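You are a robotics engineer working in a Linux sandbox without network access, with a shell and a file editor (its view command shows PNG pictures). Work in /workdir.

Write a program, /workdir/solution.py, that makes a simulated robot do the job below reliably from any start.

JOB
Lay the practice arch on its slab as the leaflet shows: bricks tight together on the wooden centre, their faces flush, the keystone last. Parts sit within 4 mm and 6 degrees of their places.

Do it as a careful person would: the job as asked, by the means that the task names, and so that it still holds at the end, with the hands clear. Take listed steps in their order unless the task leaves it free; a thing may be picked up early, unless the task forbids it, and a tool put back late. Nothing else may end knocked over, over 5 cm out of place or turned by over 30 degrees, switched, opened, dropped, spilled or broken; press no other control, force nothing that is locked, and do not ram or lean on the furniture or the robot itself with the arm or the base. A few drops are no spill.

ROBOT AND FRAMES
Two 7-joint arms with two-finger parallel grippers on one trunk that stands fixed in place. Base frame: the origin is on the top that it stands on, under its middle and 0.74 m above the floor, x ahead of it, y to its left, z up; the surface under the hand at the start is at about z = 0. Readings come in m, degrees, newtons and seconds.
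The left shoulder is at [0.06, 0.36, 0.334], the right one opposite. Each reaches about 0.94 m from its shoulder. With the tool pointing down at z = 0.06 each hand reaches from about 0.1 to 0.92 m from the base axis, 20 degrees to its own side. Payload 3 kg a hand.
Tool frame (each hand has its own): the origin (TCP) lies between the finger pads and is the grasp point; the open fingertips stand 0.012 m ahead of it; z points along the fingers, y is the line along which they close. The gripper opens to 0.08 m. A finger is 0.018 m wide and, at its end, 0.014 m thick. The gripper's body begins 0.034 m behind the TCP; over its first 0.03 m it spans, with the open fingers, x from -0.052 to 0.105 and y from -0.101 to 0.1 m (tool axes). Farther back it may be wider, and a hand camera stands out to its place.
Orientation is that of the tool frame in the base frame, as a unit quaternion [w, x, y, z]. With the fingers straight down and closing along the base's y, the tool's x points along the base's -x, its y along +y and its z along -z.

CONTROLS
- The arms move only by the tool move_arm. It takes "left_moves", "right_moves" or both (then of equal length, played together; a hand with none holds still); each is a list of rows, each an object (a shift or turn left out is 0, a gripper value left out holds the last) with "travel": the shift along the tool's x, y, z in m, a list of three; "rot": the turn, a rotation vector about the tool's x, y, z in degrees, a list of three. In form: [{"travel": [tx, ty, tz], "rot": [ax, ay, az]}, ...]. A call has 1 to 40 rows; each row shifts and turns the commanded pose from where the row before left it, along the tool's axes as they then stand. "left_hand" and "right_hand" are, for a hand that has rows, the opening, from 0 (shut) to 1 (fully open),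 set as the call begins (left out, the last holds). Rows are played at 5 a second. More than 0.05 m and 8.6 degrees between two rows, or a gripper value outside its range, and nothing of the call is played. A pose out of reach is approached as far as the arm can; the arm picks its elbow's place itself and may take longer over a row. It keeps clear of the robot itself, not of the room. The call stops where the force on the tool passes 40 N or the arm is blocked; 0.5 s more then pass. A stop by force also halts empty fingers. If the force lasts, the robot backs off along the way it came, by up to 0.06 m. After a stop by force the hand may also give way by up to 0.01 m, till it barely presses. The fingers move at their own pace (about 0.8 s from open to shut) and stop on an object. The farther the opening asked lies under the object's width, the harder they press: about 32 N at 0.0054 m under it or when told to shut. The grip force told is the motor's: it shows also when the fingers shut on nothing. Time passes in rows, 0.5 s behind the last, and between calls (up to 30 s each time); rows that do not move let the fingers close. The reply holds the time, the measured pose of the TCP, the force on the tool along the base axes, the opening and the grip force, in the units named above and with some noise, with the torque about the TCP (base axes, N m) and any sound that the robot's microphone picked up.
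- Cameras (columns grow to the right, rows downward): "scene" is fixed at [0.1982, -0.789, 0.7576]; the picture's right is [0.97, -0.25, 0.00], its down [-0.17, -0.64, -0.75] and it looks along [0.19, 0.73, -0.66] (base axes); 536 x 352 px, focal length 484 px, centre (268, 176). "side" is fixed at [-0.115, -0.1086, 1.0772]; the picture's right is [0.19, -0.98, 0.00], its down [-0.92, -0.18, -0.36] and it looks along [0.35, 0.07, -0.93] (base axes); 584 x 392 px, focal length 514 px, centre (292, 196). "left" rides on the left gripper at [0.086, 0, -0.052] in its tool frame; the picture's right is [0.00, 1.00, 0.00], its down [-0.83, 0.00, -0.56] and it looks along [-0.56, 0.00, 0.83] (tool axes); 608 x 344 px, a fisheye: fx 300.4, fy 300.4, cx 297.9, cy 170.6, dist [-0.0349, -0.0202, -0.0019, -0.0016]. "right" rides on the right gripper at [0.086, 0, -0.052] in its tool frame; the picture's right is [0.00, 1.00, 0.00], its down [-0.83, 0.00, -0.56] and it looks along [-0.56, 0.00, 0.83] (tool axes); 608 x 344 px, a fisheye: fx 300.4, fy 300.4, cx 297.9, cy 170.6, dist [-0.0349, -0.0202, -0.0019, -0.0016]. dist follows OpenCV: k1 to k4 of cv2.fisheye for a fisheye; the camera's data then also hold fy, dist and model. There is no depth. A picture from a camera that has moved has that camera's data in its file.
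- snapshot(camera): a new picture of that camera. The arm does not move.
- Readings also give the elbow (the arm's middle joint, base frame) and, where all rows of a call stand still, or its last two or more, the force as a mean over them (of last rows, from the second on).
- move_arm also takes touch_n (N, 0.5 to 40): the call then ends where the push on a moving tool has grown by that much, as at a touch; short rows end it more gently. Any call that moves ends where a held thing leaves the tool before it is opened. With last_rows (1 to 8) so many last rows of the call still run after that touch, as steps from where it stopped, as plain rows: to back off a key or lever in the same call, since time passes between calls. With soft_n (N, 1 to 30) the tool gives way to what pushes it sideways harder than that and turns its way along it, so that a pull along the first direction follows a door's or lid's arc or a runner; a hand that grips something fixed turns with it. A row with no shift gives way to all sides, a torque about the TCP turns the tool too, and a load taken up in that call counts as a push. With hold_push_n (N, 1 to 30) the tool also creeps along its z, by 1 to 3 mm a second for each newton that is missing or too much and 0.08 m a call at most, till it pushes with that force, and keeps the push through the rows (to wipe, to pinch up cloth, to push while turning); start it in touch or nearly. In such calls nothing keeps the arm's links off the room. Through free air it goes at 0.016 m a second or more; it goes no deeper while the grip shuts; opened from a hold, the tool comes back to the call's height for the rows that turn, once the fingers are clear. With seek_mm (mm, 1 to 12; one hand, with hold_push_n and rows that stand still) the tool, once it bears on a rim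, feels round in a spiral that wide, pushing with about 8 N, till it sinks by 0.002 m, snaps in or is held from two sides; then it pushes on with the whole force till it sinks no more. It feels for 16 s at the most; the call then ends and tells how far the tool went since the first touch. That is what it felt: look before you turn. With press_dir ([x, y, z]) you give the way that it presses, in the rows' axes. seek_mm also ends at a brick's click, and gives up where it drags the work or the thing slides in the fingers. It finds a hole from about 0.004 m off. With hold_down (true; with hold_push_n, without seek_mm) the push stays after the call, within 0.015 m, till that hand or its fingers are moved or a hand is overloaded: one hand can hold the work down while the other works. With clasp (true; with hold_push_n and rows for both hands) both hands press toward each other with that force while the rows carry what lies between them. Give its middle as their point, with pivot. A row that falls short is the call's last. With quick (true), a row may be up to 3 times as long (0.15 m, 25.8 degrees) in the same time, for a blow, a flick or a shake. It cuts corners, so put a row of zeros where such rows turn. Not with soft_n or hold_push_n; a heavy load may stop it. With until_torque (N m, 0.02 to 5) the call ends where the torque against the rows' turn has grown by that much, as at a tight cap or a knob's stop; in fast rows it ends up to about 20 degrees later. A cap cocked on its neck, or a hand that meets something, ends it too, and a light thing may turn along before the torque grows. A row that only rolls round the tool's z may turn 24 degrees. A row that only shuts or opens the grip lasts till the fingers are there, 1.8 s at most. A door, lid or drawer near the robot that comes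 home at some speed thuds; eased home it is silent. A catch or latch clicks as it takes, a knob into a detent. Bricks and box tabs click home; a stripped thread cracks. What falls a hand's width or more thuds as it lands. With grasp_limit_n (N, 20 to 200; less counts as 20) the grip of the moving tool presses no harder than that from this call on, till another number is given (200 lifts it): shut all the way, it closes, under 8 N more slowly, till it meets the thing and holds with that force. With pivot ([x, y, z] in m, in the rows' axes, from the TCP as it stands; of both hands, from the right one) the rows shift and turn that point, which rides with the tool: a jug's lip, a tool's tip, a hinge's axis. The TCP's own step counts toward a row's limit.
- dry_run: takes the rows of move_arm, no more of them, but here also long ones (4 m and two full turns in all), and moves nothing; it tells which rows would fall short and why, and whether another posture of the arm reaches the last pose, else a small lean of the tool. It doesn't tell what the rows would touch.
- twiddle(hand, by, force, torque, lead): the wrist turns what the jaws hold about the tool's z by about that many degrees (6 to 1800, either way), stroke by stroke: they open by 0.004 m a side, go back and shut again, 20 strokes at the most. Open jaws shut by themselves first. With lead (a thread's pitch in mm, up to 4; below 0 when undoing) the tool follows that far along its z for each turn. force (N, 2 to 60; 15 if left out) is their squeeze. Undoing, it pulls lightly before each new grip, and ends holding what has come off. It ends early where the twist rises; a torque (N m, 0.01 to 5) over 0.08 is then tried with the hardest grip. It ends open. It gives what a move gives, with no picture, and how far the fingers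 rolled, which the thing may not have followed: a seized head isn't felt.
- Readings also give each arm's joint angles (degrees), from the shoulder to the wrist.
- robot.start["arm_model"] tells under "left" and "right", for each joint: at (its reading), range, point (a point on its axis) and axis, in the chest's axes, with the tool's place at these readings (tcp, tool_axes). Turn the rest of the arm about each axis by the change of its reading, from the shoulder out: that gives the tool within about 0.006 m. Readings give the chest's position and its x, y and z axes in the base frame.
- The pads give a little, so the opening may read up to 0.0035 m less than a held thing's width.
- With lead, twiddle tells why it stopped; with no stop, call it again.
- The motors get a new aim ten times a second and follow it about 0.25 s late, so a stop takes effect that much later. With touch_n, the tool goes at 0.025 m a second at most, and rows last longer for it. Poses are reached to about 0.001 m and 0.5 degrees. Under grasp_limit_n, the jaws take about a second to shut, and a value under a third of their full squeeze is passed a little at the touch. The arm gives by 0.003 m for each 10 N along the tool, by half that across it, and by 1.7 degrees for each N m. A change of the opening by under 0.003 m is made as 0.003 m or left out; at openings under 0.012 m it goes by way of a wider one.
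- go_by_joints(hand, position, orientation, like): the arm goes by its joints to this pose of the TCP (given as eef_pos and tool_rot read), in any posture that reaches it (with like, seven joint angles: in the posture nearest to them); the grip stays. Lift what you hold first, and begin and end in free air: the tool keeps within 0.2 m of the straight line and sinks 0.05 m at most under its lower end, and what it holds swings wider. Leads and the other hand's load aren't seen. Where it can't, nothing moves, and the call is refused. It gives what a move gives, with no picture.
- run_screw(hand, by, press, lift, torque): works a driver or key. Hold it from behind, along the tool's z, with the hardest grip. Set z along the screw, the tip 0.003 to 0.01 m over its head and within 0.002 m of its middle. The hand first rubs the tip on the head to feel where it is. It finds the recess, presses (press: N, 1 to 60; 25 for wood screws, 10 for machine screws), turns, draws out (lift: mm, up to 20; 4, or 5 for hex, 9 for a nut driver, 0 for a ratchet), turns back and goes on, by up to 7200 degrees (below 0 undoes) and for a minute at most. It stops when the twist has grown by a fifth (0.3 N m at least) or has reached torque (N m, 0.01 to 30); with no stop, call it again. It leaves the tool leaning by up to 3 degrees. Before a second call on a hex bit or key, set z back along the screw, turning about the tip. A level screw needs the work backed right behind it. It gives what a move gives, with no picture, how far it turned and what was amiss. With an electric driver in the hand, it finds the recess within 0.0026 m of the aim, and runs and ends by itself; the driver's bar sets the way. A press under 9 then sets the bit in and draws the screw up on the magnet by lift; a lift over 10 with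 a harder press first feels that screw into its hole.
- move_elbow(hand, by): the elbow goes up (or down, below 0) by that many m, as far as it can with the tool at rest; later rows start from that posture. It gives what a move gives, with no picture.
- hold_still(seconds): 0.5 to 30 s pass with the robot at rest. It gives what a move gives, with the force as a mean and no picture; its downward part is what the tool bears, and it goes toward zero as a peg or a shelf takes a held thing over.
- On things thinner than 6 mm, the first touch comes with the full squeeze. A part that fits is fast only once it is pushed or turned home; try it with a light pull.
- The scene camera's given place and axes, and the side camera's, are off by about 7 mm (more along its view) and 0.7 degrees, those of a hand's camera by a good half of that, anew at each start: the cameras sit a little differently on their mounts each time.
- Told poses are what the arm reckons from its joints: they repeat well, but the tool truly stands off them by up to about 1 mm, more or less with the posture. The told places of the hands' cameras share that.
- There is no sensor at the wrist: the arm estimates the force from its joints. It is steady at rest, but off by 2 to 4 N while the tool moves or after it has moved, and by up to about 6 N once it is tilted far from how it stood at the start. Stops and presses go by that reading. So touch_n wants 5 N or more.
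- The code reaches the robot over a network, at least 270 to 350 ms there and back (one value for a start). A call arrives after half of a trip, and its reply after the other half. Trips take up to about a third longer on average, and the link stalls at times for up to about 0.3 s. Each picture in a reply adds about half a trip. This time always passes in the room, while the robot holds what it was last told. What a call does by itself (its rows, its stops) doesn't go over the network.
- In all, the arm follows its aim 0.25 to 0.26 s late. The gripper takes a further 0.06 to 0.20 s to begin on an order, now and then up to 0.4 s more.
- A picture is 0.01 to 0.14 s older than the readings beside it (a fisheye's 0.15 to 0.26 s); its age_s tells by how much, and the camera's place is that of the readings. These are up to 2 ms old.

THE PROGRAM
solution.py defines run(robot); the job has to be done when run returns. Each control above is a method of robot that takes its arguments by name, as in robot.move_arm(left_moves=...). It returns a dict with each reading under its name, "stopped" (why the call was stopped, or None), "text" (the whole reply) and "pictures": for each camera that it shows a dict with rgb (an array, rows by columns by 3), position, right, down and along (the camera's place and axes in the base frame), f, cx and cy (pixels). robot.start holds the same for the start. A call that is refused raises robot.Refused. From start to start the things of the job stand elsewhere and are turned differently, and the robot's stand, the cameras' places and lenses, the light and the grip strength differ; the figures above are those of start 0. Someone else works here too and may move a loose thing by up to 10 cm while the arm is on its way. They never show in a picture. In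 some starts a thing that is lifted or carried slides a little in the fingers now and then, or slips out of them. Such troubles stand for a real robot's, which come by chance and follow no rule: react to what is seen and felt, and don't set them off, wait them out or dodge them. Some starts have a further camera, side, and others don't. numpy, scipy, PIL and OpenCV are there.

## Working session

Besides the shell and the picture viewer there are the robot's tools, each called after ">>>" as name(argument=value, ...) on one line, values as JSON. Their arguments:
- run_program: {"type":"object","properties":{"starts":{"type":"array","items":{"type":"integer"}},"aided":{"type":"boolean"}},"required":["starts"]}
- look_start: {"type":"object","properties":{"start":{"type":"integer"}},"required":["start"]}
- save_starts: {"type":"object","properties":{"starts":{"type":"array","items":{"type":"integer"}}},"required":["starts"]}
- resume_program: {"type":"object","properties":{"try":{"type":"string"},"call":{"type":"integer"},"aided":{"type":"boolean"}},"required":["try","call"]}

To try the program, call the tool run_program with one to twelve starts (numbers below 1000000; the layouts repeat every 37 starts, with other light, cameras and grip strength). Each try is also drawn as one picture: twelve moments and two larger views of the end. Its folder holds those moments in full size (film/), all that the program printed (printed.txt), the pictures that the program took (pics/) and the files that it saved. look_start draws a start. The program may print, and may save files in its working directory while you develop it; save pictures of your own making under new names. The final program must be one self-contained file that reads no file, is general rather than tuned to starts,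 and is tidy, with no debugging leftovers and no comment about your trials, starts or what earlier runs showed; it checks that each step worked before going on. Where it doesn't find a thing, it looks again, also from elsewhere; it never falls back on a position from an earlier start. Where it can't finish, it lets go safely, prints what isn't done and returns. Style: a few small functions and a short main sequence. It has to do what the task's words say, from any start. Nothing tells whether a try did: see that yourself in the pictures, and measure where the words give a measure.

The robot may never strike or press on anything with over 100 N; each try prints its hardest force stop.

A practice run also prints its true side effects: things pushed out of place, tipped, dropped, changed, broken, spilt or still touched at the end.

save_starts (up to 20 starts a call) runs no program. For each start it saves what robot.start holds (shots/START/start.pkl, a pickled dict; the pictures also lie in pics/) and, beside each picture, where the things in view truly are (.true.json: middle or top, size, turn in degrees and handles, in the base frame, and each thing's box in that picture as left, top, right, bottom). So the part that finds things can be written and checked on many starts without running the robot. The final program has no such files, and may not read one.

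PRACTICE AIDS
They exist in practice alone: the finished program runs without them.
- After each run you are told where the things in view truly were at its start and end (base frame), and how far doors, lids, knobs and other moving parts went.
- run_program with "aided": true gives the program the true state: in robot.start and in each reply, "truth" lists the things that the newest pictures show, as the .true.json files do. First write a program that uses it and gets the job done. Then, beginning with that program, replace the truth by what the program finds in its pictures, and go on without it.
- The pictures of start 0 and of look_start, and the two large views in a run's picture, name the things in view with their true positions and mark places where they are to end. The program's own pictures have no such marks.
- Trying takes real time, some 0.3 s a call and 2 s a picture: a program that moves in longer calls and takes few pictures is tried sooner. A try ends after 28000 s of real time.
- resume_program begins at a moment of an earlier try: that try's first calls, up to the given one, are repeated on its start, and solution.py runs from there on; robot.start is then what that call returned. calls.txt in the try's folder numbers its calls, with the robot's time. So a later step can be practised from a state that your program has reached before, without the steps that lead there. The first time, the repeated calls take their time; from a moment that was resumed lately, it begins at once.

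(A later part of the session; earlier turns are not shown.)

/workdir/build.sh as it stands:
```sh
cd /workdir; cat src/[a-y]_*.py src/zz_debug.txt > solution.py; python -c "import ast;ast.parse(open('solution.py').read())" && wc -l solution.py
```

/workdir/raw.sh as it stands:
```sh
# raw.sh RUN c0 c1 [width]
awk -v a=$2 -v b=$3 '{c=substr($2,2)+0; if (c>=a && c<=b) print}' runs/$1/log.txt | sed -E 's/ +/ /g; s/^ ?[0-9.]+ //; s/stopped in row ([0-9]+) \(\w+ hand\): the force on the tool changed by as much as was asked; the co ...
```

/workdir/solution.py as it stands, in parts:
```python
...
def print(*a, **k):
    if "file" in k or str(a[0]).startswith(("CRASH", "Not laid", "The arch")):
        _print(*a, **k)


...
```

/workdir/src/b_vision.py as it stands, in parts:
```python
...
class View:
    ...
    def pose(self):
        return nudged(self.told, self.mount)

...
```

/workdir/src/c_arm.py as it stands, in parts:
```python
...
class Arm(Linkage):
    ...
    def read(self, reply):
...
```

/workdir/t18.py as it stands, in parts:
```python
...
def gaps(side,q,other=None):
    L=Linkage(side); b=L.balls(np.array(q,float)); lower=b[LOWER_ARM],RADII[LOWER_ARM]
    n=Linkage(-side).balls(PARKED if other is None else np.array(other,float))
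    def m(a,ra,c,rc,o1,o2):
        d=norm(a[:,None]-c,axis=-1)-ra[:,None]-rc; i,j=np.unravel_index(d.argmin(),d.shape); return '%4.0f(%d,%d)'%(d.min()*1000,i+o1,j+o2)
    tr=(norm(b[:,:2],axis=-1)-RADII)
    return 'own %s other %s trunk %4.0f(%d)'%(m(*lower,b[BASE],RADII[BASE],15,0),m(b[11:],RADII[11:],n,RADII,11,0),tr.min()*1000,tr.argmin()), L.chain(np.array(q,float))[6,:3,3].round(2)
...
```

```bash
cd /workdir && export OMP_NUM_THREADS=1; sh raw.sh 021_start29 69 90 200; sed -n 78,92p runs/021_start29/calls.txt | cut -c1-400; python - <<'P'
from t18 import *
for q in ([72.6,63.8,2.3,62,12,39.3,113.9],[73,58,2,65,12,42,115],[68,58,10,65,2,42,117],[72,53,1,69,18,54,98]):
    print(q,*gaps(1,q))
P
```

```text
c69 v16 truth arch centre [0.344, -0.153, 0.061] 94.0 0
c69 v16 refit slab (-0.8 0.3 -0.3 | -0.0 -0.0 0.1) rating 0.86 n1 [0.66 0.91] [39. 231.] z 0.2
c69 v16 RELEASED centre (-0.0 0.3 0.8 | 0.1 -0.5 -0.1) ('centre', 0) [0.74 242. ] 0.96
c69 v16 PLAN left pier [0.272 -0.428 0. ] -> [0.334 -0.031 0.027] ('pier', -1) cost 15.5 grasp [4. 0. 31.] lean/pitch [0. 16.] x AXISy rest 0 skew 8
c70 v16 route right 3 strain 0 hazard 0 [45 -25 -60 120 -20 85 -45]
c72 v16 route left 3 strain 5 hazard 1 [73 51 0 76 16 39 111]
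c76 v17 refit pier (0.3 0.0 0.6 | 0.0 0.0 0.3) rating 0.82 n1 [0.72 0.92] [47. 84.] z 0.6
c77 v17 mv left F [-2.2, 0.1, 1.1] w 0.0559 0.1 q [74 61 -1 67 17 38 111]
c79 v18 refit pier (0.1 -0.1 0.2 | -0.0 0.0 -0.0) rating 0.83 n1 [0.79 0.87] [116. 190.] z 0.8
c80 v18 mv left F [-0.1, -0.2, 1.7] w 0.0559 0.1 q [73 68 2 59 12 38 114]
c81 v18 mv left F [-0.1, -0.6, 1.1] w 0.0478 29.3 q [73 68 2 59 12 38 114]
c84 v19 truth pier brick [0.272, -0.429, 0.051] -132.0 0
c84 v19 refit pier (0.2 -1.6 0.1 | -7.2 0.5 -2.3) rating 0.76 n1 [0.75 0.8 ] [62. 84.] z 34.4
c84 v19 route left 5 strain 7 hazard 2 [72 13 0 128 0 39 77]
c85 v19 NOTE refused go_by_joints it found no way there; nothing moved [73 58 2 65 12 42 115]
c86 v19 TROUBLE the left arm finds no way
c86 v19 PLAN left pier [0.272 -0.429 0.052] -> [0.334 -0.031 0.027] ('pier', -1) cost 4.3 grasp [4. 0. 31.] lean/pitch [8. 16.] x AXISy rest 4 skew 0
c86 v19 route left 5 strain 35 hazard 1 [72 9 0 127 0 44 77]
c87 v19 NOTE refused go_by_joints it found no way there; nothing moved [68 58 10 65 2 42 117]
c88 v19 TROUBLE the left arm finds no way
c88 v19 PLAN left pier [0.272 -0.429 0.053] -> [0.334 -0.031 0.027] ('pier', -1) cost 4.3 grasp [4. 0. 31.] lean/pitch [8. 16.] x AXISy rest 4 skew 0
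c88 v19 route left 3 strain 37 hazard 1 [67 15 0 124 0 40 71]
c89 v19 NOTE refused go_by_joints it found no way there; nothing moved [68 58 10 65 2 42 117]
c90 v19 TROUBLE the left arm finds no way
c90 v19 PLAN left pier [0.272 -0.429 0.053] -> [0.334 -0.031 0.027] ('pier', -1) cost 4.3 grasp [4. 0. 31.] lean/pitch [8. 16.] x AXISy rest 4 skew 0
c90 v19 route left 5 strain 37 hazard 1 [69 6 0 139 0 36 44]
78 164.4 s hold_still
79 164.7 s snapshot
80 167.4 s move_arm
81 169.0 s move_arm
82 170.4 s move_arm
83 171.8 s hold_still
84 172.1 s snapshot
85 174.2 s move_arm
86 175.9 s move_arm
87 177.4 s move_arm
88 179.1 s move_arm
89 180.8 s move_arm
[72.6, 63.8, 2.3, 62, 12, 39.3, 113.9] own  212(15,10) other   60(27,1) trunk   49(13) [ 0.27 -0.43  0.07]
[73, 58, 2, 65, 12, 42, 115] own  211(15,10) other   60(25,3) trunk   48(13) [ 0.26 -0.43  0.12]
[68, 58, 10, 65, 2, 42, 117] own  211(15,10) other   59(25,3) trunk   64(13) [ 0.26 -0.43  0.12]
[72, 53, 1, 69, 18, 54, 98] own  211(15,10) other   54(29,4) trunk   56(13) [ 0.26 -0.39  0.13]
```

View /workdir/runs/021_start29/film.png

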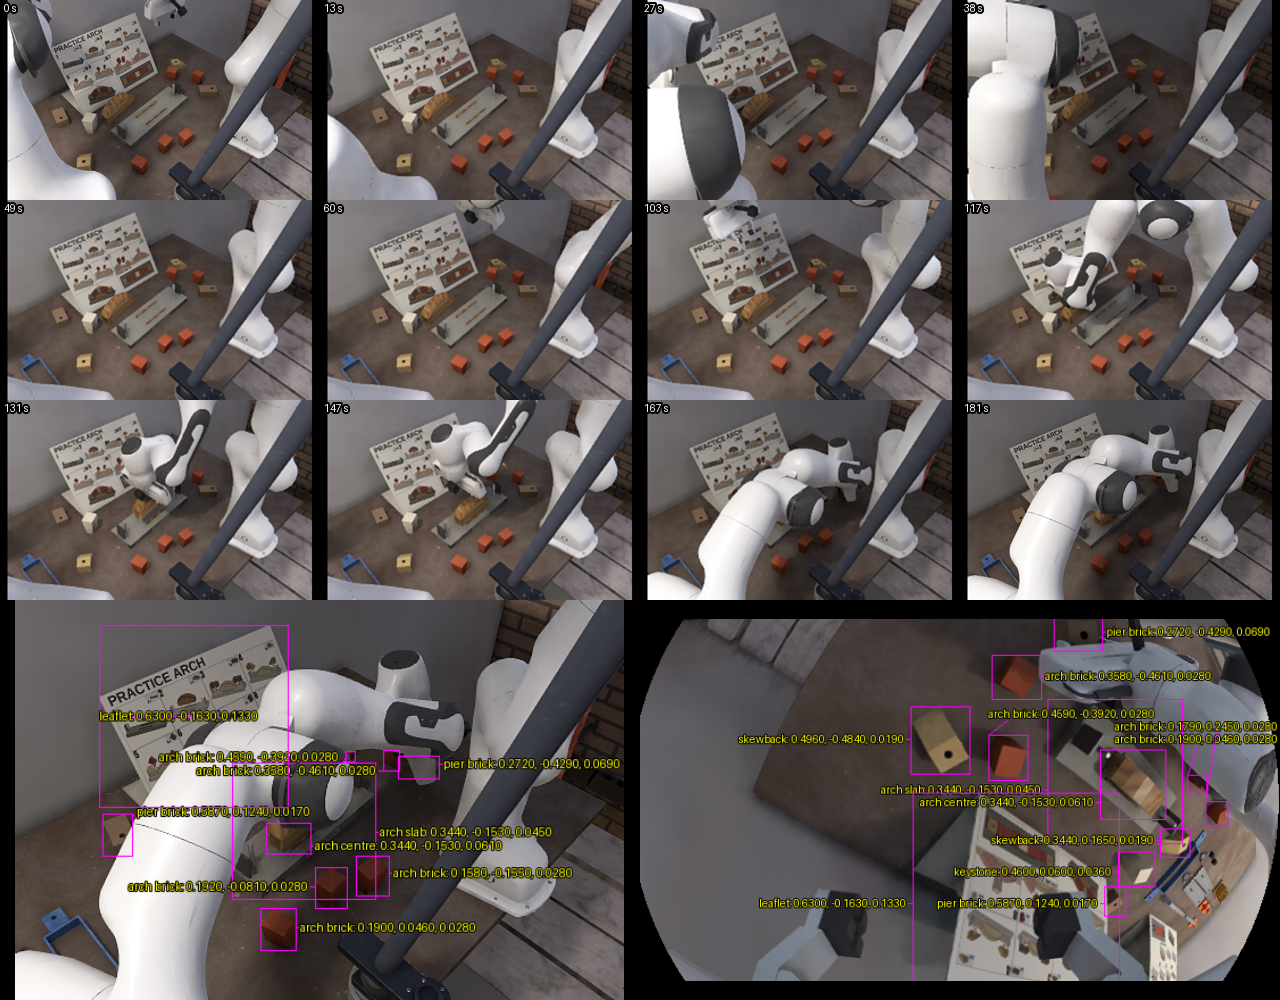

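```bash
cd /workdir && cat src/a_geometry.py src/b_vision.py src/c_arm.py > solution.py && cat >> solution.py <<'P'

def note(*a): pass
def run(robot):
    import re
    arm=Arm(robot,"left")
    def short(t): return re.sub(r'\s+',' ',t)[:420]
    print(arm.posture, arm.pose[:3,3], robot.start["right_joint angles"])
    R=arm.pose[:3,:3]
    for name,d in [("up",(0,0,.05)),("+x",(.05,0,0)),("+y",(0,.05,0)),("+x+z",(.04,0,.04)),("+y+z",(0,.04,.04)),("-x",(-.03,0,0))]:
        r=robot.dry_run(left_moves=[{"travel":(np.array(d)/5@R).tolist()}]*5)
        print(name, short(r["text"]))
    r=robot.move_arm(left_moves=[{"travel":(np.array((0,0,.01))@R).tolist()}]*5)
    print("MOVE up", short(r["text"])); arm.read(r); print(arm.posture, arm.pose[:3,3])
    r=robot.move_arm(left_moves=[{"travel":(np.array((.01,0.01,.0))@R).tolist()}]*3)
    print("MOVE xy", short(r["text"])); arm.read(r); print(arm.posture, arm.pose[:3,3])
    r=robot.move_arm(left_moves=[{"travel":(np.array((0,0,.01))@R).tolist()}]*8)
    print("MOVE up", short(r["text"])); arm.read(r); print(arm.posture, arm.pose[:3,3])
P
```

```text
(no output)
```

>>> resume_program(try="021_start29", call=83, aided=true)

```text
start 29: the program ran to its end; ended at 179 s after 9 calls; force stops 0; side effects: arch pier1 is still touched; picture: runs/023_start29/film.png
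truly, at the start (base frame, m): arch slab middle [0.344, -0.153, 0.045], turned -86.0 degrees; arch centre middle [0.467, -0.076, 0.034], turned 101.0 degrees; pier brick middle [0.587, 0.124, 0.017], turned 167.0 degrees; skewback middle [0.344, 0.165, 0.019], turned 144.0 degrees; pier brick middle [0.272, -0.429, 0.017], turned -132.0 degrees; skewback middle [0.496, -0.484, 0.019], turned 67.0 degrees; arch brick middle [0.192, -0.081, 0.028], turned -174.0 degrees; arch brick middle [0.19, 0.046, 0.028], turned 106.0 degrees; arch brick middle [0.179, 0.245, 0.028], turned -131.0 degrees; arch brick middle [0.158, -0.155, 0.028], turned 176.0 degrees; arch brick middle [0.459, -0.392, 0.028], turned -65.0 degrees; arch brick middle [0.358, -0.461, 0.028], turned -82.0 degrees; keystone middle [0.46, 0.06, 0.036], turned -148.0 degrees; leaflet middle [0.63, -0.163, 0.133], turned -90.0 degrees; filling collar middle [0.377, 0.31, 0.01], turned 0.0 degrees
truly, at the end (base frame, m): arch slab middle [0.344, -0.153, 0.045], turned -86.0 degrees; arch centre middle [0.344, -0.153, 0.061], turned 94.0 degrees; pier brick middle [0.587, 0.124, 0.017], turned 167.0 degrees; skewback middle [0.344, 0.165, 0.019], turned 144.0 degrees; pier brick middle [0.302, -0.4, 0.13], turned -132.0 degrees; skewback middle [0.496, -0.484, 0.019], turned 67.0 degrees; arch brick middle [0.192, -0.081, 0.028], turned -174.0 degrees; arch brick middle [0.19, 0.046, 0.028], turned 106.0 degrees; arch brick middle [0.179, 0.245, 0.028], turned -131.0 degrees; arch brick middle [0.158, -0.155, 0.028], turned 176.0 degrees; arch brick middle [0.459, -0.392, 0.028], turned -65.0 degrees; arch brick middle [0.358, -0.461, 0.028], turned -82.0 degrees; keystone middle [0.46, 0.06,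 0.036], turned -148.0 degrees; leaflet middle [0.63, -0.163, 0.133], turned -90.0 degrees
[ 72.6  63.8   2.3  62.   12.   39.3 113.9] [ 0.2694 -0.4317  0.0656] [42.5, -23.5, -58.3, 120.2, -18.7, 84.4, -46.3]
up left hand would fall short: row 1, 2, 3, 4, 5 (row 1: the arm would meet the other arm; short by 0.01 m and 0.0 degrees; no clear posture reaches the last pose from here; it does with the tool turned by [-15.0, -1.0, 2.0] degrees about the base axes)
+x every row is in reach
+y every row is in reach
+x+z every row is in reach
+y+z every row is in reach
-x left hand would fall short: row 3, 4, 5 (row 3: the arm would meet the other arm; short by 0.006 m and 0.0 degrees; no clear posture reaches the last pose from here; it does with the tool turned by [-11.0, 10.0, -2.0] degrees about the base axes)
MOVE up time: 174.6 left_eef_pos: [0.2694, -0.4317, 0.0656] left_tool_rot: [-0.101, -0.408, 0.899, -0.121] left_wrist_force: [-1.7, 0.5, -0.8] left_moment: [-0.01, -0.31, 0.03] left_width: 0.0478 left_grasp_force: 28.6 left_joint angles: [72.6, 63.8, 2.3, 62.0, 12.0, 39.3, 113.9] left_elbow: [0.153, 0.054, 0.3989] left hand out of reach, approached as far as the arm can: row 1 (row 1: the arm would meet the other arm; short 
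[ 72.6  63.8   2.3  62.   12.   39.3 113.9] [ 0.2694 -0.4317  0.0656]
MOVE xy time: 176.0 left_eef_pos: [0.2992, -0.4012, 0.065] left_tool_rot: [-0.102, -0.408, 0.899, -0.121] left_wrist_force: [-1.1, 0.6, -1.7] left_moment: [-0.06, -0.29, 0.19] left_width: 0.0478 left_grasp_force: 29.1 left_joint angles: [68.1, 59.1, 4.7, 71.1, 11.2, 35.5, 110.5] left_elbow: [0.1711, 0.0671, 0.4261] right_eef_pos: [0.4758, -0.5487, 0.3883] right_tool_rot: [-0.075, -0.328, 0.94, 0.058] right_wrist_force: [1.9,
[ 68.1  59.1   4.7  71.1  11.2  35.5 110.5] [ 0.2992 -0.4012  0.065 ]
MOVE up time: 178.4 left_eef_pos: [0.2997, -0.4021, 0.1449] left_tool_rot: [-0.101, -0.408, 0.899, -0.12] left_wrist_force: [0.0, 0.6, -3.2] left_moment: [0.04, -0.03, -0.03] left_width: 0.0478 left_grasp_force: 28.4 left_joint angles: [68.3, 51.0, 4.1, 73.3, 10.9, 41.4, 112.0] left_elbow: [0.1649, 0.0819, 0.4691] right_eef_pos: [0.4757, -0.5487, 0.3883] right_tool_rot: [-0.075, -0.328, 0.94, 0.058] right_wrist_force: [1.8, 
[ 68.3  51.    4.1  73.3  10.9  41.4 112. ] [ 0.2997 -0.4021  0.1449]
```

```bash
cd /workdir && export OMP_NUM_THREADS=1; sh build.sh; cat > t35.py <<'P'
from t18 import *
for d in sorted(glob.glob('runs/019_*/log.txt')+glob.glob('runs/021_*/log.txt')):
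    lines=open(d).read().split('\n'); side=1; seen=set()
    for i,l in enumerate(lines):
        if ' route ' in l: side=1 if 'left' in l else -1; rt=re.sub(' +',' ',l).split('route')[1][:32]
        if 'NOTE refused' in l:
            q=tuple(int(x) for x in re.findall(r'-?\d+',l[l.index('['):]))
            if q in seen: continue
            seen.add(q)
            print(d[5:-8].replace('start',''),l.split()[1],q,*gaps(side,q),rt,'FAIL' if 'TROUBLE' in lines[i+1] or 'TROUBLE' in lines[i+2] else '')
P
python t35.py | sed 's/, /,/g'
```

```text
1608 solution.py
019_13 c279 (90,46,-132,157,30,118,-6) own   25(31,5) other  405(11,5) trunk  133(11) [ 0.23 -0.4   0.29]  right 4 strain 1 hazard 1 [ 93  
019_13 c283 (90,8,-78,155,8,87,-9) own   57(29,5) other  513(17,5) trunk  220(12) [ 0.23 -0.32  0.16]  right 4 strain 1 hazard 1 [ 93  
019_13 c361 (10,-5,46,148,-6,79,-9) own  121(15,10) other  273(19,5) trunk  123(17) [ 0.24 -0.15  0.18]  right 4 strain 1 hazard 1 [ 67  
019_13 c365 (67,-31,-1,148,0,63,-22) own  121(15,10) other  269(25,5) trunk   73(19) [ 0.21 -0.02  0.34]  right 4 strain 1 hazard 1 [ 67  
019_2 c473 (34,7,14,94,12,70,-74) own  198(15,10) other  265(25,19) trunk  205(13) [ 0.46 -0.13  0.46]  left 4 strain 2 hazard 6 [ -7 - 
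019_20 c256 (81,83,-131,160,9,109,-84) own    7(30,5) other  301(13,5) trunk   90(13) [ 0.13 -0.48  0.35]  right 6 strain 24 hazard 1 [ -7 
019_20 c488 (73,59,5,53,0,75,-135) own  211(15,10) other   40(24,5) trunk   44(13) [ 0.24 -0.38  0.14]  left 3 strain 6 hazard 0 [ 73 5 
019_22 c266 (0,53,86,145,-12,92,68) own  120(27,5) other  149(21,7) trunk  -14(23) [-0.01  0.12  0.2 ]  left 6 strain 1916 hazard 40 [- FAIL
019_23 c139 (79,55,-125,148,38,59,-162) own  121(15,10) other  382(11,5) trunk  130(11) [ 0.36 -0.65  0.35]  right 4 strain 3 hazard 6 [ 55  FAIL
019_23 c143 (55,38,-81,154,63,24,-171) own  109(15,10) other  477(11,5) trunk  218(11) [ 0.36 -0.65  0.14]  right 4 strain 3 hazard 6 [ 55  FAIL
019_27 c347 (31,9,-57,145,-3,81,-105) own  127(15,10) other  580(11,5) trunk  241(7) [ 0.29 -0.51  0.15]  right 6 strain 1 hazard 2 [ 48  
019_28 c443 (-22,14,33,133,-24,52,-14) own  149(15,10) other  574(18,5) trunk  248(7) [ 0.52 -0.3   0.14]  right 5 strain 1 hazard 2 [ 43  
019_5 c255 (-92,72,99,164,-55,122,15) own   29(18,7) other  528(21,5) trunk  285(0) [ 0.22 -0.38  0.17]  right 6 strain 6 hazard 27 [-97 FAIL
019_5 c257 (-33,23,40,143,-22,85,15) own  131(15,10) other  570(19,5) trunk  258(7) [ 0.3  -0.36  0.1 ]  right 6 strain 6 hazard 27 [-97 FAIL
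019_5 c259 (-83,74,116,152,-16,141,30) own  -28(30,7) other  513(21,5) trunk  285(0) [ 0.19 -0.36  0.34]  right 6 strain 1166 hazard 164  
019_5 c399 (-104,23,66,154,7,71,26) own  109(15,10) other  678(11,5) trunk  285(5) [ 0.28 -0.41  0.12]  right 4 strain 9 hazard 5 [-95  
019_5 c407 (-95,32,55,152,0,64,29) own  113(15,10) other  708(30,0) trunk  285(0) [ 0.29 -0.41  0.07]  right 4 strain 9 hazard 5 [-95  
019_5 c426 (74,59,0,56,0,64,14) own  211(15,10) other   52(26,4) trunk   45(13) [ 0.28 -0.4   0.13]  left 5 strain 3 hazard 1 [74 59 
019_5 c439 (59,20,13,100,-12,63,25) own  193(15,10) other   78(26,5) trunk  136(14) [ 0.29 -0.24  0.28]  left 5 strain 745 hazard 0 [ 73 FAIL
021_11 c177 (72,53,1,69,18,54,98) own  211(15,10) other   54(29,4) trunk   56(13) [ 0.26 -0.39  0.13]  left 5 strain 9 hazard 0 [72 53 
021_11 c189 (56,60,30,66,-13,53,114) own  211(15,10) other   47(29,4) trunk  107(13) [ 0.23 -0.41  0.12]  left 5 strain 1111 hazard 1 [ 6 FAIL
021_11 c191 (58,18,12,105,-5,57,114) own  188(15,10) other   84(29,5) trunk  143(14) [ 0.29 -0.23  0.27]  left 5 strain 1111 hazard 1 [ 6 FAIL
021_14 c450 (22,43,56,120,-68,33,-137) own  169(15,10) other   44(27,2) trunk  187(20) [ 0.18 -0.24  0.12]  left 3 strain 8 hazard 2 [-22 - 
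021_14 c453 (-22,-15,89,146,25,37,47) own  125(15,10) other  220(26,3) trunk   95(15) [ 0.25 -0.04  0.17]  left 3 strain 8 hazard 2 [-22 - 
021_14 c535 (101,-31,14,161,-18,80,7) own   94(15,10) other  282(26,5) trunk   42(26) [ 0.03 -0.12  0.25]  right 3 strain 2854 hazard 0 [1 FAIL
021_14 c544 (97,-39,15,152,-12,96,-6) own  113(15,10) other  296(26,5) trunk   40(22) [ 0.03 -0.13  0.34]  right 4 strain 2494 hazard 0 [  FAIL
021_14 c554 (103,-35,28,154,-26,89,-50) own  109(15,10) other  257(28,5) trunk   37(28) [-0.01 -0.1   0.33]  right 5 strain 2486 hazard 0 [1 FAIL
021_19 c113 (74,59,0,55,0,65,10) own  211(15,10) other   47(26,4) trunk   45(13) [ 0.28 -0.4   0.14]  left 3 strain 3 hazard 0 [74 59 
021_19 c126 (60,64,27,54,-26,67,19) own  211(15,10) other   55(26,4) trunk   89(13) [ 0.27 -0.4   0.12]  left 5 strain 525 hazard 1 [ 67 
021_19 c433 (-30,47,99,123,-49,105,-182) own  164(15,10) other  322(24,7) trunk  247(25) [0.35 0.05 0.28]  left 4 strain 1 hazard 7 [ -23  
021_19 c535 (-63,26,122,129,-25,73,-16) own  155(15,10) other  319(25,5) trunk  197(19) [ 0.35 -0.    0.34]  right 4 strain 2 hazard 7 [-35  
021_19 c538 (-35,15,87,139,-25,48,-17) own  138(15,10) other  311(25,5) trunk  194(18) [0.35 0.   0.19]  right 4 strain 2 hazard 7 [-35  
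021_25 c191 (-113,-4,99,153,-10,28,-6) own  111(15,10) other  582(11,5) trunk  274(5) [ 0.46 -0.48  0.13]  right 5 strain 1 hazard 4 [-16  
021_29 c85 (73,58,2,65,12,42,115) own  211(15,10) other   60(25,3) trunk   48(13) [ 0.26 -0.43  0.12]  left 5 strain 7 hazard 2 [ 72 1 FAIL
021_29 c87 (68,58,10,65,2,42,117) own  211(15,10) other   59(25,3) trunk   64(13) [ 0.26 -0.43  0.12]  left 5 strain 35 hazard 1 [ 72  FAIL
021_31 c403 (-101,32,93,126,19,91,57) own  160(15,10) other  706(11,5) trunk  285(0) [ 0.46 -0.33  0.34]  right 4 strain 8 hazard 3 [-72  
021_4 c130 (-18,-27,51,143,25,57,-167) own  131(15,10) other  391(19,5) trunk  163(14) [ 0.41 -0.11  0.29]  right 4 strain 3 hazard 3 [ -28 
021_4 c134 (-28,-7,65,150,11,34,-156) own  117(15,10) other  375(19,5) trunk  197(12) [ 0.41 -0.11  0.17]  right 4 strain 3 hazard 3 [ -28 
021_4 c162 (67,62,12,51,0,79,-137) own  211(15,10) other   70(24,5) trunk   67(13) [ 0.25 -0.37  0.13]  left 3 strain 0 hazard 1 [ 67 6 
021_4 c176 (54,41,28,83,-17,71,-125) own  206(15,10) other   20(24,5) trunk  115(13) [ 0.23 -0.3   0.19]  left 5 strain 949 hazard 1 [ 71 FAIL
021_4 c224 (49,-5,-8,137,7,89,-28) own  142(15,10) other  370(26,7) trunk  235(13) [0.29 0.13 0.25]  left 3 strain 1487 hazard 0 [ 4 FAIL
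021_4 c847 (74,70,-117,158,18,112,-55) own   21(30,5) other  351(11,5) trunk  125(11) [ 0.16 -0.47  0.29]  right 6 strain 2 hazard 1 [ 27  
021_8 c302 (-40,-28,38,148,19,89,-12) own  117(29,7) other  481(12,5) trunk  154(12) [ 0.34 -0.33  0.27]  right 6 strain 2 hazard 2 [-60  
021_8 c424 (74,57,2,63,0,48,-145) own  212(15,10) other   44(24,5) trunk   43(13) [ 0.26 -0.43  0.13]  left 5 strain 7 hazard 1 [ 74 5 
021_8 c436 (55,63,52,44,-44,75,-133) own  208(15,10) other   32(25,5) trunk  101(13) [ 0.25 -0.44  0.29]  left 4 strain 299 hazard 44 [-1 FAIL
021_8 c438 (48,84,72,49,-74,69,-126) own  210(15,10) other   50(21,5) trunk  150(13) [ 0.25 -0.44  0.12]  left 3 strain 3055 hazard 825 [ FAIL
021_8 c440 (49,47,36,90,-37,54,-127) own  201(15,10) other   -5(24,4) trunk  132(13) [ 0.21 -0.32  0.12]  left 3 strain 3055 hazard 825 [ FAIL
021_8 c444 (30,22,23,116,-12,44,-149) own  174(15,10) other  281(25,4) trunk  204(13) [ 0.43 -0.11  0.17]  left 3 strain 1347 hazard 0 [ 3 FAIL
021_8 c446 (42,73,76,58,-71,77,-128) own  212(15,10) other    8(25,5) trunk  177(13) [ 0.25 -0.42  0.24]  left 4 strain 3002 hazard 265 [ FAIL
021_8 c595 (-49,-8,84,146,13,36,-127) own  125(15,10) other  387(19,5) trunk  186(12) [ 0.43 -0.11  0.18]  right 4 strain 1 hazard 1 [ -54 
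021_8 c599 (-54,-6,89,146,11,35,-126) own  125(15,10) other  388(19,5) trunk  195(12) [ 0.43 -0.11  0.17]  right 4 strain 1 hazard 1 [ -54 
021_8 c754 (-87,-13,76,138,29,107,7) own  136(31,7) other  535(12,5) trunk  233(12) [ 0.35 -0.32  0.26]  right 4 strain 1 hazard 2 [-63  
021_9 c499 (-40,22,56,150,0,30,57) own  117(15,10) other  500(29,0) trunk  265(7) [ 0.41 -0.19  0.07]  right 6 strain 0 hazard 2 [-40  
```

```bash
cd /workdir && sh lg.sh 021_start4 0 999 150 | grep -v '^c[0-9]* v[0-9]* refit' | head -120
```

```text
c2 v-1 PLAN none
c40 v9 PLAN left centre [.305 -.404 0] -> [.354 -.116 .027] centre 0 .5 [0 0 50] [0 8] x AXISy rest 0 skew 0
c75 v16 PLAN right pier [.403 .181 0] -> [.36 -.236 .027] pier 1 6.3 [4 0 31] [0 16] x AXISy rest 0 skew 0
c112 v23 PLAN right pier [.466 -.342 0] -> [.348 .006 .027] pier -1 15.8 [4 0 31] [0 0] x AXISy rest 0 skew 8
c130 v26 NOTE refused go_by_joints it found no way there; nothing moved [ -18 -27 51 143 25 57 -167]
c134 v26 NOTE refused go_by_joints it found no way there; nothing moved [ -28 -7 65 150 11 34 -156]
c156 v30 PLAN left skewback [.206 -.347 0] -> [.359 -.235 .062] skewback 1 4.6 [10 0 26] [0 -16] x AXISy rest 0 skew 0
c162 v30 NOTE refused go_by_joints it found no way there; nothing moved [ 67 62 12 51 0 79 -137]
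c176 v33 NOTE refused go_by_joints it found no way there; nothing moved [ 54 41 28 83 -17 71 -125]
c177 v33 TROUBLE the left arm finds no way
c177 v33 PLAN left skewback [.209 -.33 .116] -> [.359 -.235 .062] skewback 1 .9 [10 1 25] [-0 -16] x AXISy rest 6 skew 0
c178 v33 NOTE injected drop skewback [ 0.405 -0.111 0.202]
c181 v33 TROUBLE the skewback has slipped from the fingers
c192 v36 RELEASED skewback (0.5 -0.6 0.1 | 0.0 1.1 -0.1) ('skewback', 1) [1.50e-01 4.09e+02] 0.26
c192 v36 RELEASED skewback (-0.3 1.1 0.1 | -0.1 -0.0 -0.8) ('skewback', -1) [2.70e-01 3.46e+02] 0.47
c192 v36 found [(skewback, ([0.587, 0.067, 0.023]), ([0., 1., 0.]))] missing before [skewback]
c192 v36 PLAN right skewback [.107 .184 0] -> [.348 .005 .061] skewback -1 5.7 [22 0 33] [0 -0] x AXISy rest 0 skew 0
c205 v38 STOP right the held thing left the tool[-0.9, -0.6, -0.5] w 0.0279 []
c205 v38 TROUBLE the skewback has slipped from the fingers
c222 v40 STOP left stopped (left hand): the arm was blocked[0.8, -0.4, 0.5] w 0.0 []
c222 v40 TROUBLE the left arm was held up on its way
c223 v40 STOP left stopped (left hand): the arm was blocked (hand on the robot's body)[0.7, 0.1, 0.6] w 0.0 []
c223 v40 TROUBLE the left arm was held up on its way
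c224 v40 NOTE refused go_by_joints it found no way there; nothing moved [ 49 -5 -8 137 7 89 -28]
c225 v40 TROUBLE the left arm finds no way
c226 v40 STOP left stopped (left hand): the arm was blocked[1.6, -0.1, 0.5] w 0.0 []
c226 v40 TROUBLE the left arm was held up on its way
c235 v43 found [(skewback, ([0.1 , 0.184, 0.019]), ([0., 0., 1.]))] missing before [skewback]
c248 v46 found [] missing before []
c248 v46 PLAN right skewback [.1 .184 -.001] -> [.348 .005 .06] skewback -1 6.9 [22 0 33] [0 -0] x AXISy rest 0 skew 8
c271 v49 NOTE injected drop skewback [ 0.267 -0.071 0.155]
c274 v49 TROUBLE the skewback has slipped from the fingers
c286 v52 RELEASED skewback (0.9 -1.1 0.2 | 0.2 0.7 0.1) ('skewback', 1) [2.70e-01 5.97e+02] 0.12
c286 v52 RELEASED skewback (-0.4 0.4 -0.2 | 0.2 -0.3 -0.4) ('skewback', -1) [2.80e-01 5.42e+02] 0.38
c286 v52 RELEASED brick (0.1 -1.2 -0.3 | 0.1 0.1 -0.3) ('brick', -3) [1.2e-01 3.1e+02] 0.02
c286 v52 RELEASED brick (-0.1 -1.5 0.1 | -0.1 0.5 0.5) ('brick', 2) [1.70e-01 3.47e+02] 0.02
c286 v52 RELEASED brick (-0.1 -1.3 0.1 | -0.2 -0.3 0.7) ('brick', -2) [1.60e-01 3.09e+02] 0.02
c286 v52 RELEASED brick (0.6 -2.4 -0.0 | -0.0 0.0 -0.1) ('brick', 1) [1.50e-01 3.57e+02] 0.02
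c286 v52 RELEASED brick (-0.1 -1.9 0.1 | -0.1 -0.1 -0.3) ('brick', -1) [1.50e-01 2.95e+02] 0.02
c286 v52 found [(brick, ([0.226, 0.007, 0.016]), ([-1. , -0. , 0.1])), (skewback, ([ 0.193, -0.165, 0.025]), ([-0., 1., -0.]))] missing before [skewba
c286 v52 PLAN left skewback [.579 .084 .023] -> [.37 .178 .023] None 11.5 [33 0 19] [-80 -10] x AXISz rest 3 skew 8
c311 v57 PLAN right skewback [.371 .177 .022] -> [.267 -.423 .039] None 16.8 [9 16 19] [-60 30] x AXISz rest 3 skew 0
c337 v62 PLAN right skewback [.267 -.423 .039] -> [.27 -.442 0] None 7.0 [-7 -0 25] [0 50] x AXISy rest 1 skew 0
c357 v65 STOP right stopped (right hand): the held thing left the tool[-1.1, -0.6, 2.5] w 0.0048 ['heard: thud']
c357 v65 TROUBLE the skewback has slipped from the fingers
c369 v68 found [(skewback, ([ 0.392, -0.52 , 0.021]), ([-0., 0., 1.]))] missing before [skewback]
c369 v68 PLAN right skewback [.393 -.52 .001] -> [.348 .005 .062] skewback -1 1.1 [10 0 26] [0 0] x AXISy rest 0 skew 0
c386 v71 NOTE injected drop skewback [ 0.422 -0.112 0.164]
c387 v71 STOP right None [-1.6, 0.7, 1.4] w 0.064 ['heard: thud']
c389 v71 TROUBLE the skewback has slipped from the fingers
c402 v74 RELEASED skewback (0.2 -0.7 0.1 | -0.0 0.3 0.2) ('skewback', 1) [2.40e-01 5.04e+02] 0.21
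c402 v74 RELEASED skewback (0.4 0.8 0.1 | -0.0 0.3 -0.0) ('skewback', -1) [1.90e-01 4.27e+02] 0.41
c402 v74 found [(skewback, ([ 0.501, -0.119, 0.015]), ([ 0.7, 0. , -0.7]))] missing before [skewback]
c402 v74 PLAN left skewback [.492 -.108 .029] -> [.37 -.442 .038] None 8.5 [25 -0 9] [0 -30] x AXISy rest 5 skew 8
c426 v79 PLAN right skewback [.369 -.441 .038] -> [.33 -.458 .039] None 18.9 [-15 -0 9] [0 30] x AXISy rest 2 skew 25
c452 v84 PLAN left skewback [.333 -.456 .039] -> [.32 .158 0] None 12.9 [1 -0 25] [0 60] x AXISy rest 1 skew 0
c482 v89 PLAN left skewback [.32 .158 -.001] -> [.348 .005 .061] skewback -1 4.2 [10 0 26] [0 24] x AXISy rest 0 skew 0
c516 v96 PLAN left skewback [.186 -.183 .025] -> [.177 -.11 .023] None 2.8 [25 16 19] [-90 0] x AXISz rest 3 skew 0
c539 v101 PLAN left skewback [.177 -.11 .022] -> [.306 .171 .039] None 9.2 [9 16 19] [-60 30] x AXISz rest 3 skew 0
c564 v106 PLAN right skewback [.305 .17 .039] -> [.27 -.392 0] None 15.2 [-7 -0 25] [0 60] x AXISy rest 1 skew 0
c597 v111 PLAN left skewback [.27 -.392 0] -> [.36 -.237 .06] skewback 1 4.0 [10 0 26] [0 0] x AXISy rest 0 skew 8
c633 v118 PLAN right brick [.217 .178 -.001] -> [.351 -.045 .068] brick -3 1.1 [0 0 40] [0 -8] x AXISy rest 0 skew 0
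c655 v122 NOTE injected drop brick [0.348 0.012 0.139]
c661 v123 NOTE short brick [ 0.2 0.7 60.9]
c661 v123 NOTE short brick [ 0.2 0.7 60.9]
c661 v123 NOTE short brick [ 0.2 0.7 60.9]
c661 v123 SEATED brick (0.5 0.7 60.9 | 0.0 0.5 -0.2)
c664 v124 TROUBLE the brick is not seen in the fingers
c683 v127 found [(brick, ([0.266, 0.113, 0.016]), ([-1. , 0. , 0.1]))] missing before [brick]
c692 v130 found [] missing before []
c692 v130 PLAN right brick [.515 .072 -.001] -> [.351 -.044 .068] brick -3 1.1 [0 0 40] [0 -8] x AXISy rest 0 skew 0
c711 v133 NOTE injected drop brick [ 0.414 -0.113 0.198]
c712 v133 STOP right None [-0.2, 1.4, 3.5] w 0.0638 ['heard: thud']
c714 v133 TROUBLE the brick has slipped from the fingers
c724 v136 RELEASED brick (0.4 -0.7 -0.3 | -0.0 0.5 -0.6) ('brick', 3) [2.60e-01 3.23e+02] 0.02
c724 v136 RELEASED brick (0.4 -0.3 -0.0 | -0.0 0.4 -0.4) ('brick', 2) [1.90e-01 3.11e+02] 0.02
c724 v136 found [(brick, ([ 0.454, -0.113, 0.016]), ([-1. , -0. , 0.1]))] missing before [brick]
c724 v136 PLAN right brick [.481 -.513 .001] -> [.351 -.044 .069] brick -3 1.2 [0 0 40] [0 -8] x AXISy rest 0 skew 0
c757 v143 PLAN left brick [.19 -.206 0] -> [.357 -.187 .07] brick 3 1.9 [0 0 40] [0 16] x AXISy rest 0 skew 0
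c793 v150 PLAN right brick [.28 .09 .012] -> [.352 -.067 .081] brick -2 13.4 [0 0 49] [0 -56] x AXISy rest 1 skew 0
c829 v157 PLAN right brick [.152 -.476 .001] -> [.22 -.442 0] None 6.5 [0 -16 37] [50 0] x AXISx rest 0 skew 0
c847 v160 NOTE refused go_by_joints it found no way there; nothing moved [ 74 70 -117 158 18 112 -55]
c857 v161 TROUBLE the brick did not get down to the table
c869 v164 found [] missing before []
c869 v164 PLAN none
c912 v174 RELEASED brick (0.8 -0.9 -0.3 | 0.0 1.0 0.5) ('brick', 2) [2.80e-01 4.13e+02] 0.09
c912 v174 RELEASED brick (-1.4 -1.2 -0.3 | 0.1 0.7 1.3) ('brick', 1) [2.90e-01 3.83e+02] 0.03
c912 v174 found [(brick, ([ 0.424, -0.498, 0.023]), ([0., 1., 0.]))] missing before [brick]
c924 v177 found [] missing before []
c924 v177 PLAN right brick [.445 -.514 .024] -> [.443 -.492 .013] None 10.1 [-8 -16 28] [30 60] x AXISz rest 2 skew 0
c939 v180 STOP right stopped (right hand): the held thing left the tool[-2.3, -0.9, 3.0] w 0.005 []
c939 v180 TROUBLE the brick has slipped from the fingers
c951 v183 found [(brick, ([ 0.418, -0.318, 0.023]), ([0., 1., 0.]))] missing before [brick]
c951 v183 PLAN left brick [.22 -.02 .012] -> [.216 -.019 .013] None 1.5 [-8 -0 28] [-0 90] x AXISz rest 1 skew 0
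c978 v188 PLAN right brick [.215 -.02 .012] -> [.17 .008 0] None 16.3 [-8 -0 29] [0 60] x AXISy rest 1 skew 8
c1004 v193 PLAN left brick [.169 .007 0] -> [.356 -.166 .083] brick 2 .9 [0 0 40] [0 8] x AXISy rest 0 skew 0
c1004 v193 CRASH Traceback (most recent call last):
c1004 v193 real 4247 cpu 581
```

```bash
cd /workdir && sh lg.sh 021_start25 0 999 150 | grep -v '^c[0-9]* v[0-9]* refit' | head -60; cat exp5.txt
```

```text
c2 v-1 PLAN none
c41 v9 PLAN left centre [.497 -.331 0] -> [.386 -.199 .027] centre 0 9.7 [0 0 50] [0 -8] x AXISy rest 0 skew 8
c55 v11 STOP left the held thing left the tool[-0.1, -0.8, 0.9] w 0.0231 []
c55 v11 TROUBLE the centre has slipped from the fingers
c71 v14 RELEASED centre (-0.2 -0.9 -0.0 | 0.2 0.5 -1.5) ('centre', 0) [1.40e-01 5.22e+02] 0.05
c71 v14 found [(centre, ([ 0.508, -0.326, 0.034]), ([0., 0., 1.]))] missing before [centre]
c71 v14 PLAN left centre [.508 -.326 0] -> [.387 -.199 .028] centre 0 11.3 [0 0 59] [0 -8] x AXISy rest 0 skew 15
c91 v17 NOTE injected drop centre [ 0.265 -0.195 0.142]
c94 v17 TROUBLE the centre has slipped from the fingers
c106 v20 RELEASED centre (0.2 -0.1 0.5 | 0.0 -0.3 0.4) ('centre', 0) [1.20e-01 5.77e+02] 0.25
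c106 v20 found [(centre, ([ 0.257, -0.238, 0.049]), ([ 0.2, -0. , 1. ]))] missing before [centre]
c106 v20 PLAN left centre [.263 -.238 .016] -> [.386 -.199 .028] centre 0 5.1 [0 0 50] [0 -0] x AXISy rest 4 skew 15
c138 v27 PLAN left pier [.505 .053 0] -> [.391 -.077 .027] pier 1 9.3 [4 0 31] [0 16] x AXISy rest 0 skew 8
c175 v34 PLAN right pier [.472 -.475 .001] -> [.382 -.32 .027] pier -1 13.8 [4 0 31] [0 0] x AXISy rest 0 skew 8
c191 v37 NOTE refused go_by_joints it found no way there; nothing moved [-113 -4 99 153 -10 28 -6]
c215 v41 PLAN right skewback [.337 .111 0] -> [.391 -.078 .061] skewback 1 .0 [10 0 26] [0 0] x AXISy rest 0 skew 0
c230 v44 NOTE injected drop skewback [ 0.447 -0.237 0.165]
c233 v44 TROUBLE the skewback has slipped from the fingers
c245 v47 RELEASED skewback (0.3 -0.4 -0.3 | -0.0 -0.6 -0.2) ('skewback', 1) [2.50e-01 3.95e+02] 0.8
c245 v47 RELEASED skewback (0.3 -0.5 0.1 | -0.0 0.4 -0.4) ('skewback', -1) [2.80e-01 4.53e+02] 0.71
c245 v47 found [(skewback, ([ 0.523, -0.388, 0.023]), ([ 0., -1., 0.]))] missing before [skewback]
c245 v47 PLAN right skewback [.33 -.481 .001] -> [.391 -.078 .061] skewback 1 4.0 [10 0 26] [0 -16] x AXISy rest 0 skew 0
c265 v51 NOTE posture [ 67 3 -22 139 -13 51 -34] [ 53 3 -8 139 -13 51 -34]
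c269 v52 NOTE injected drop skewback [ 0.39 -0.077 0.116]
c272 v52 TROUBLE the skewback has slipped from the fingers
c283 v55 found [] missing before []
c283 v55 PLAN none
c322 v65 found [] missing before []
c322 v65 PLAN none
c356 v75 found [] missing before []
c356 v75 PLAN none
c390 v85 found [] missing before []
c390 v85 PLAN none
c426 v95 found [] missing before []
c426 v95 PLAN none
c460 v105 found [] missing before []
c460 v105 PLAN none
c493 v115 found [] missing before []
c493 v115 PLAN none
c529 v125 found [] missing before []
c529 v125 PLAN none
c532 v125 real 2601 cpu 664


_take_aim, _DROPS = take_aim, []


def take_aim(site, arm, views, ways, least):
    if not _DROPS:
        _DROPS.append(np.random.default_rng(int(arm.robot.start["pictures"]["left"]["rgb"].sum()) % 99991))
    p = (0.25 if ways is ROUGHLY_LEVEL else 0.1 if not views else 0.04)
    if len(_DROPS) < 6 and _DROPS[0].random() < p:
        _DROPS.append(1)
        _say("NOTE injected drop", arm.load.kind, arm.load.middle.round(3))
        arm.robot.move_arm(**{f"{arm.name}_moves": [{"travel": [0, 0, 0]}] * 4, f"{arm.name}_hand": 0.8})
        arm.move(frame(z=0.0) @ arm.pose)
        arm.grip(0)
    _take_aim(site, arm, views, ways, least)
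```

```bash
cd /workdir && sh raw.sh 021_start4 192 228 170; echo; sh raw.sh 021_start4 829 860 170; cat runs/021_start4/printed.txt | tail -5
```

```text
c192 v36 refit keystone (0.3 1.2 1.3 | -0.0 -0.0 -0.1) rating 0.85 n1 [0.83 0.86] [75. 223.] z 1.3
c192 v36 refit brick (-13.2 -0.8 0.1 | 0.0 0.0 -6.2) rating 0.71 n1 [0.82 0.7 ] [38. 98.] z 0.1
c192 v36 refit brick (0.4 0.2 0.8 | -0.0 -0.0 0.5) rating 0.83 n1 [0.88 0.81] [84. 130.] z 0.8
c192 v36 refit brick (0.1 0.5 0.6 | 0.0 0.0 -0.4) rating 0.77 n1 [0.87 0.74] [105. 236.] z 0.6
c192 v36 refit slab (1.1 0.5 0.3 | 0.0 0.0 0.1) rating 0.83 n1 [0.75 0.86] [221. 738.] z 0.8
c192 v36 refit slab (-0.0 -0.0 0.0 | 0.0 0.0 0.0) rating 0.83 n1 [0.75 0.86] [221. 738.] z 0.8
c192 v36 RELEASED centre (-0.6 -0.0 0.2 | 0.3 0.2 -0.2) ('centre', 0) [0.65 346. ] 0.98
c192 v36 RELEASED skewback (0.5 -0.6 0.1 | 0.0 1.1 -0.1) ('skewback', 1) [1.50e-01 4.09e+02] 0.26
c192 v36 RELEASED skewback (-0.3 1.1 0.1 | -0.1 -0.0 -0.8) ('skewback', -1) [2.70e-01 3.46e+02] 0.47
c192 v36 found [('skewback', array([0.587, 0.067, 0.023]), array([0., 1., 0.]))] missing before ['skewback']
c192 v36 PLAN right skewback [0.107 0.184 0. ] -> [0.348 0.005 0.061] ('skewback', -1) cost 5.7 grasp [22. 0. 33.] lean/pitch [0. -0.] x AXISy rest 0 skew 0
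c193 v36 route right 6 strain 10 hazard 2 [9 66 82 126 -74 69 65]
c199 v37 refit skewback (-2.3 -1.6 0.7 | 0.0 -0.0 -0.2) rating 0.87 n1 [0.84 0.91] [77. 119.] z 0.7
c200 v37 mv right F [-1.6, 0.2, 1.2] w 0.0533 0.0 q [14 65 72 125 -78 62 66]
c202 v38 refit skewback (0.2 -0.1 0.3 | 0.0 0.0 -0.2) rating 0.87 n1 [0.85 0.9 ] [146. 204.] z 1.0
c203 v38 mv right F [-1.8, 0.1, 2.4] w 0.0533 0.1 q [17 68 67 123 -82 60 67]
c204 v38 mv right F [-1.3, 0.4, 1.5] w 0.046 25.0 q [17 68 67 123 -81 60 67]
c205 v38 STOP right stopped in row 3 (right hand): the held thing left the tool; the commanded pose is now the measured one [-0.9, -0.6, -0.5] w 0.0279 []
c205 v38 TROUBLE the skewback has slipped from the fingers
c207 v38 route right 5 strain 5 hazard 1 [45 -25 -60 120 -20 85 -45]
c213 v38 route left 3 strain 0 hazard 0 [70 -25 -29 155 0 88 -19]
c216 v39 truth skewback [0.1, 0.186, 0.019] -114.0 0
c216 v39 route left 4 strain 2329 hazard 0 [101 -21 35 158 -15 89 -13]
c221 v40 route left 5 strain 2495 hazard 0 [81 6 -16 132 5 100 3]
c222 v40 STOP left stopped (left hand): the arm was blocked; the commanded pose is now the measured one [0.8, -0.4, 0.5] w 0.0 []
c222 v40 TROUBLE the left arm was held up on its way
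c222 v40 route left 3 strain 1516 hazard 0 [79 -17 -27 145 -8 81 -40]
c223 v40 STOP left stopped (left hand): the arm was blocked (hand on the robot's body); the commanded pose is now the measured one [0.7, 0.1, 0.6] w 0.0 []
c223 v40 TROUBLE the left arm was held up on its way
c223 v40 route left 3 strain 1487 hazard 0 [49 -5 -8 137 7 89 -28]
c224 v40 NOTE refused go_by_joints it found no way there; nothing moved [49 -5 -8 137 7 89 -28]
c225 v40 TROUBLE the left arm finds no way
c225 v40 route left 3 strain 1306 hazard 0 [67 -25 -39 153 7 81 -5]
c226 v40 STOP left stopped (left hand): the arm was blocked; the commanded pose is now the measured one [1.6, -0.1, 0.5] w 0.0 []
c226 v40 TROUBLE the left arm was held up on its way
c226 v40 route left 3 strain 1285 hazard 0 [56 -23 -42 156 17 81 9]

c829 v157 truth arch brick [0.351, -0.052, 0.108] 93.0 26
c829 v157 refit slab (0.6 0.1 0.4 | 0.0 0.0 -0.2) rating 0.85 n1 [0.59 0.93] [5. 70.] z 0.9
c829 v157 PLAN right brick [0.152 -0.476 0.001] -> [0.22 -0.442 0. ] None cost 6.5 grasp [0. -16. 37.] lean/pitch [50. 0.] x AXISx rest 0 skew 0
c830 v157 route right 6 strain 1 hazard 0 [49 69 -78 147 46 95 -52]
c838 v158 refit brick (1.5 1.7 -0.6 | 0.0 -0.0 -0.1) rating 0.83 n1 [0.82 0.89] [30. 66.] z -0.0
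c839 v158 mv right F [1.9, 2.9, 4.4] w 0.046 0.1 q [50 65 -70 154 51 86 -51]
c841 v159 refit brick (0.2 0.1 -0.4 | -0.0 0.0 -0.3) rating 0.83 n1 [0.8 0.89] [60. 78.] z -0.5
c842 v159 mv right F [0.7, 2.2, 5.0] w 0.046 0.0 q [50 65 -64 157 57 83 -52]
c843 v159 mv right F [0.3, 2.3, 5.2] w 0.0353 24.9 q [50 65 -64 157 57 83 -52]
c846 v160 truth arch brick [0.154, -0.475, 0.078] 55.0 1
c846 v160 refit brick (0.4 -1.3 -0.1 | -0.5 0.8 0.6) rating 0.80 n1 [0.86 0.86] [28. 25.] z 50.4
c846 v160 route right 6 strain 2 hazard 1 [27 10 -45 159 0 64 -10]
c847 v160 NOTE refused go_by_joints it found no way there; nothing moved [74 70 -117 158 18 112 -55]
c856 v161 truth arch brick [0.23, -0.444, 0.078] 80.0 35
c856 v161 refit brick (0.3 -9.6 -1.4 | -34.2 -0.4 -0.6) rating 0.82 n12 [0.89 0.92] [30. 47.] z 55.0
c857 v161 STOP right touch r12 [4.0, 4.3, 4.5] w 0.0347 []
c857 v161 TROUBLE the brick did not get down to the table
c858 v161 mv right F [5.6, 3.8, 2.3] w 0.0347 23.9 q [18 42 -29 138 9 85 -18]
c858 v161 route right 3 strain 0 hazard 4 [63 -8 -74 138 -6 96 29]
CRASH RuntimeError('dev abort: loop or time')
14 troubles: the left arm finds no way; the skewback has slipped from the fingers; the left arm was held up on its way; the brick is not seen in the fingers; the brick has slipped from the fingers; the brick did not get down to the table
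```

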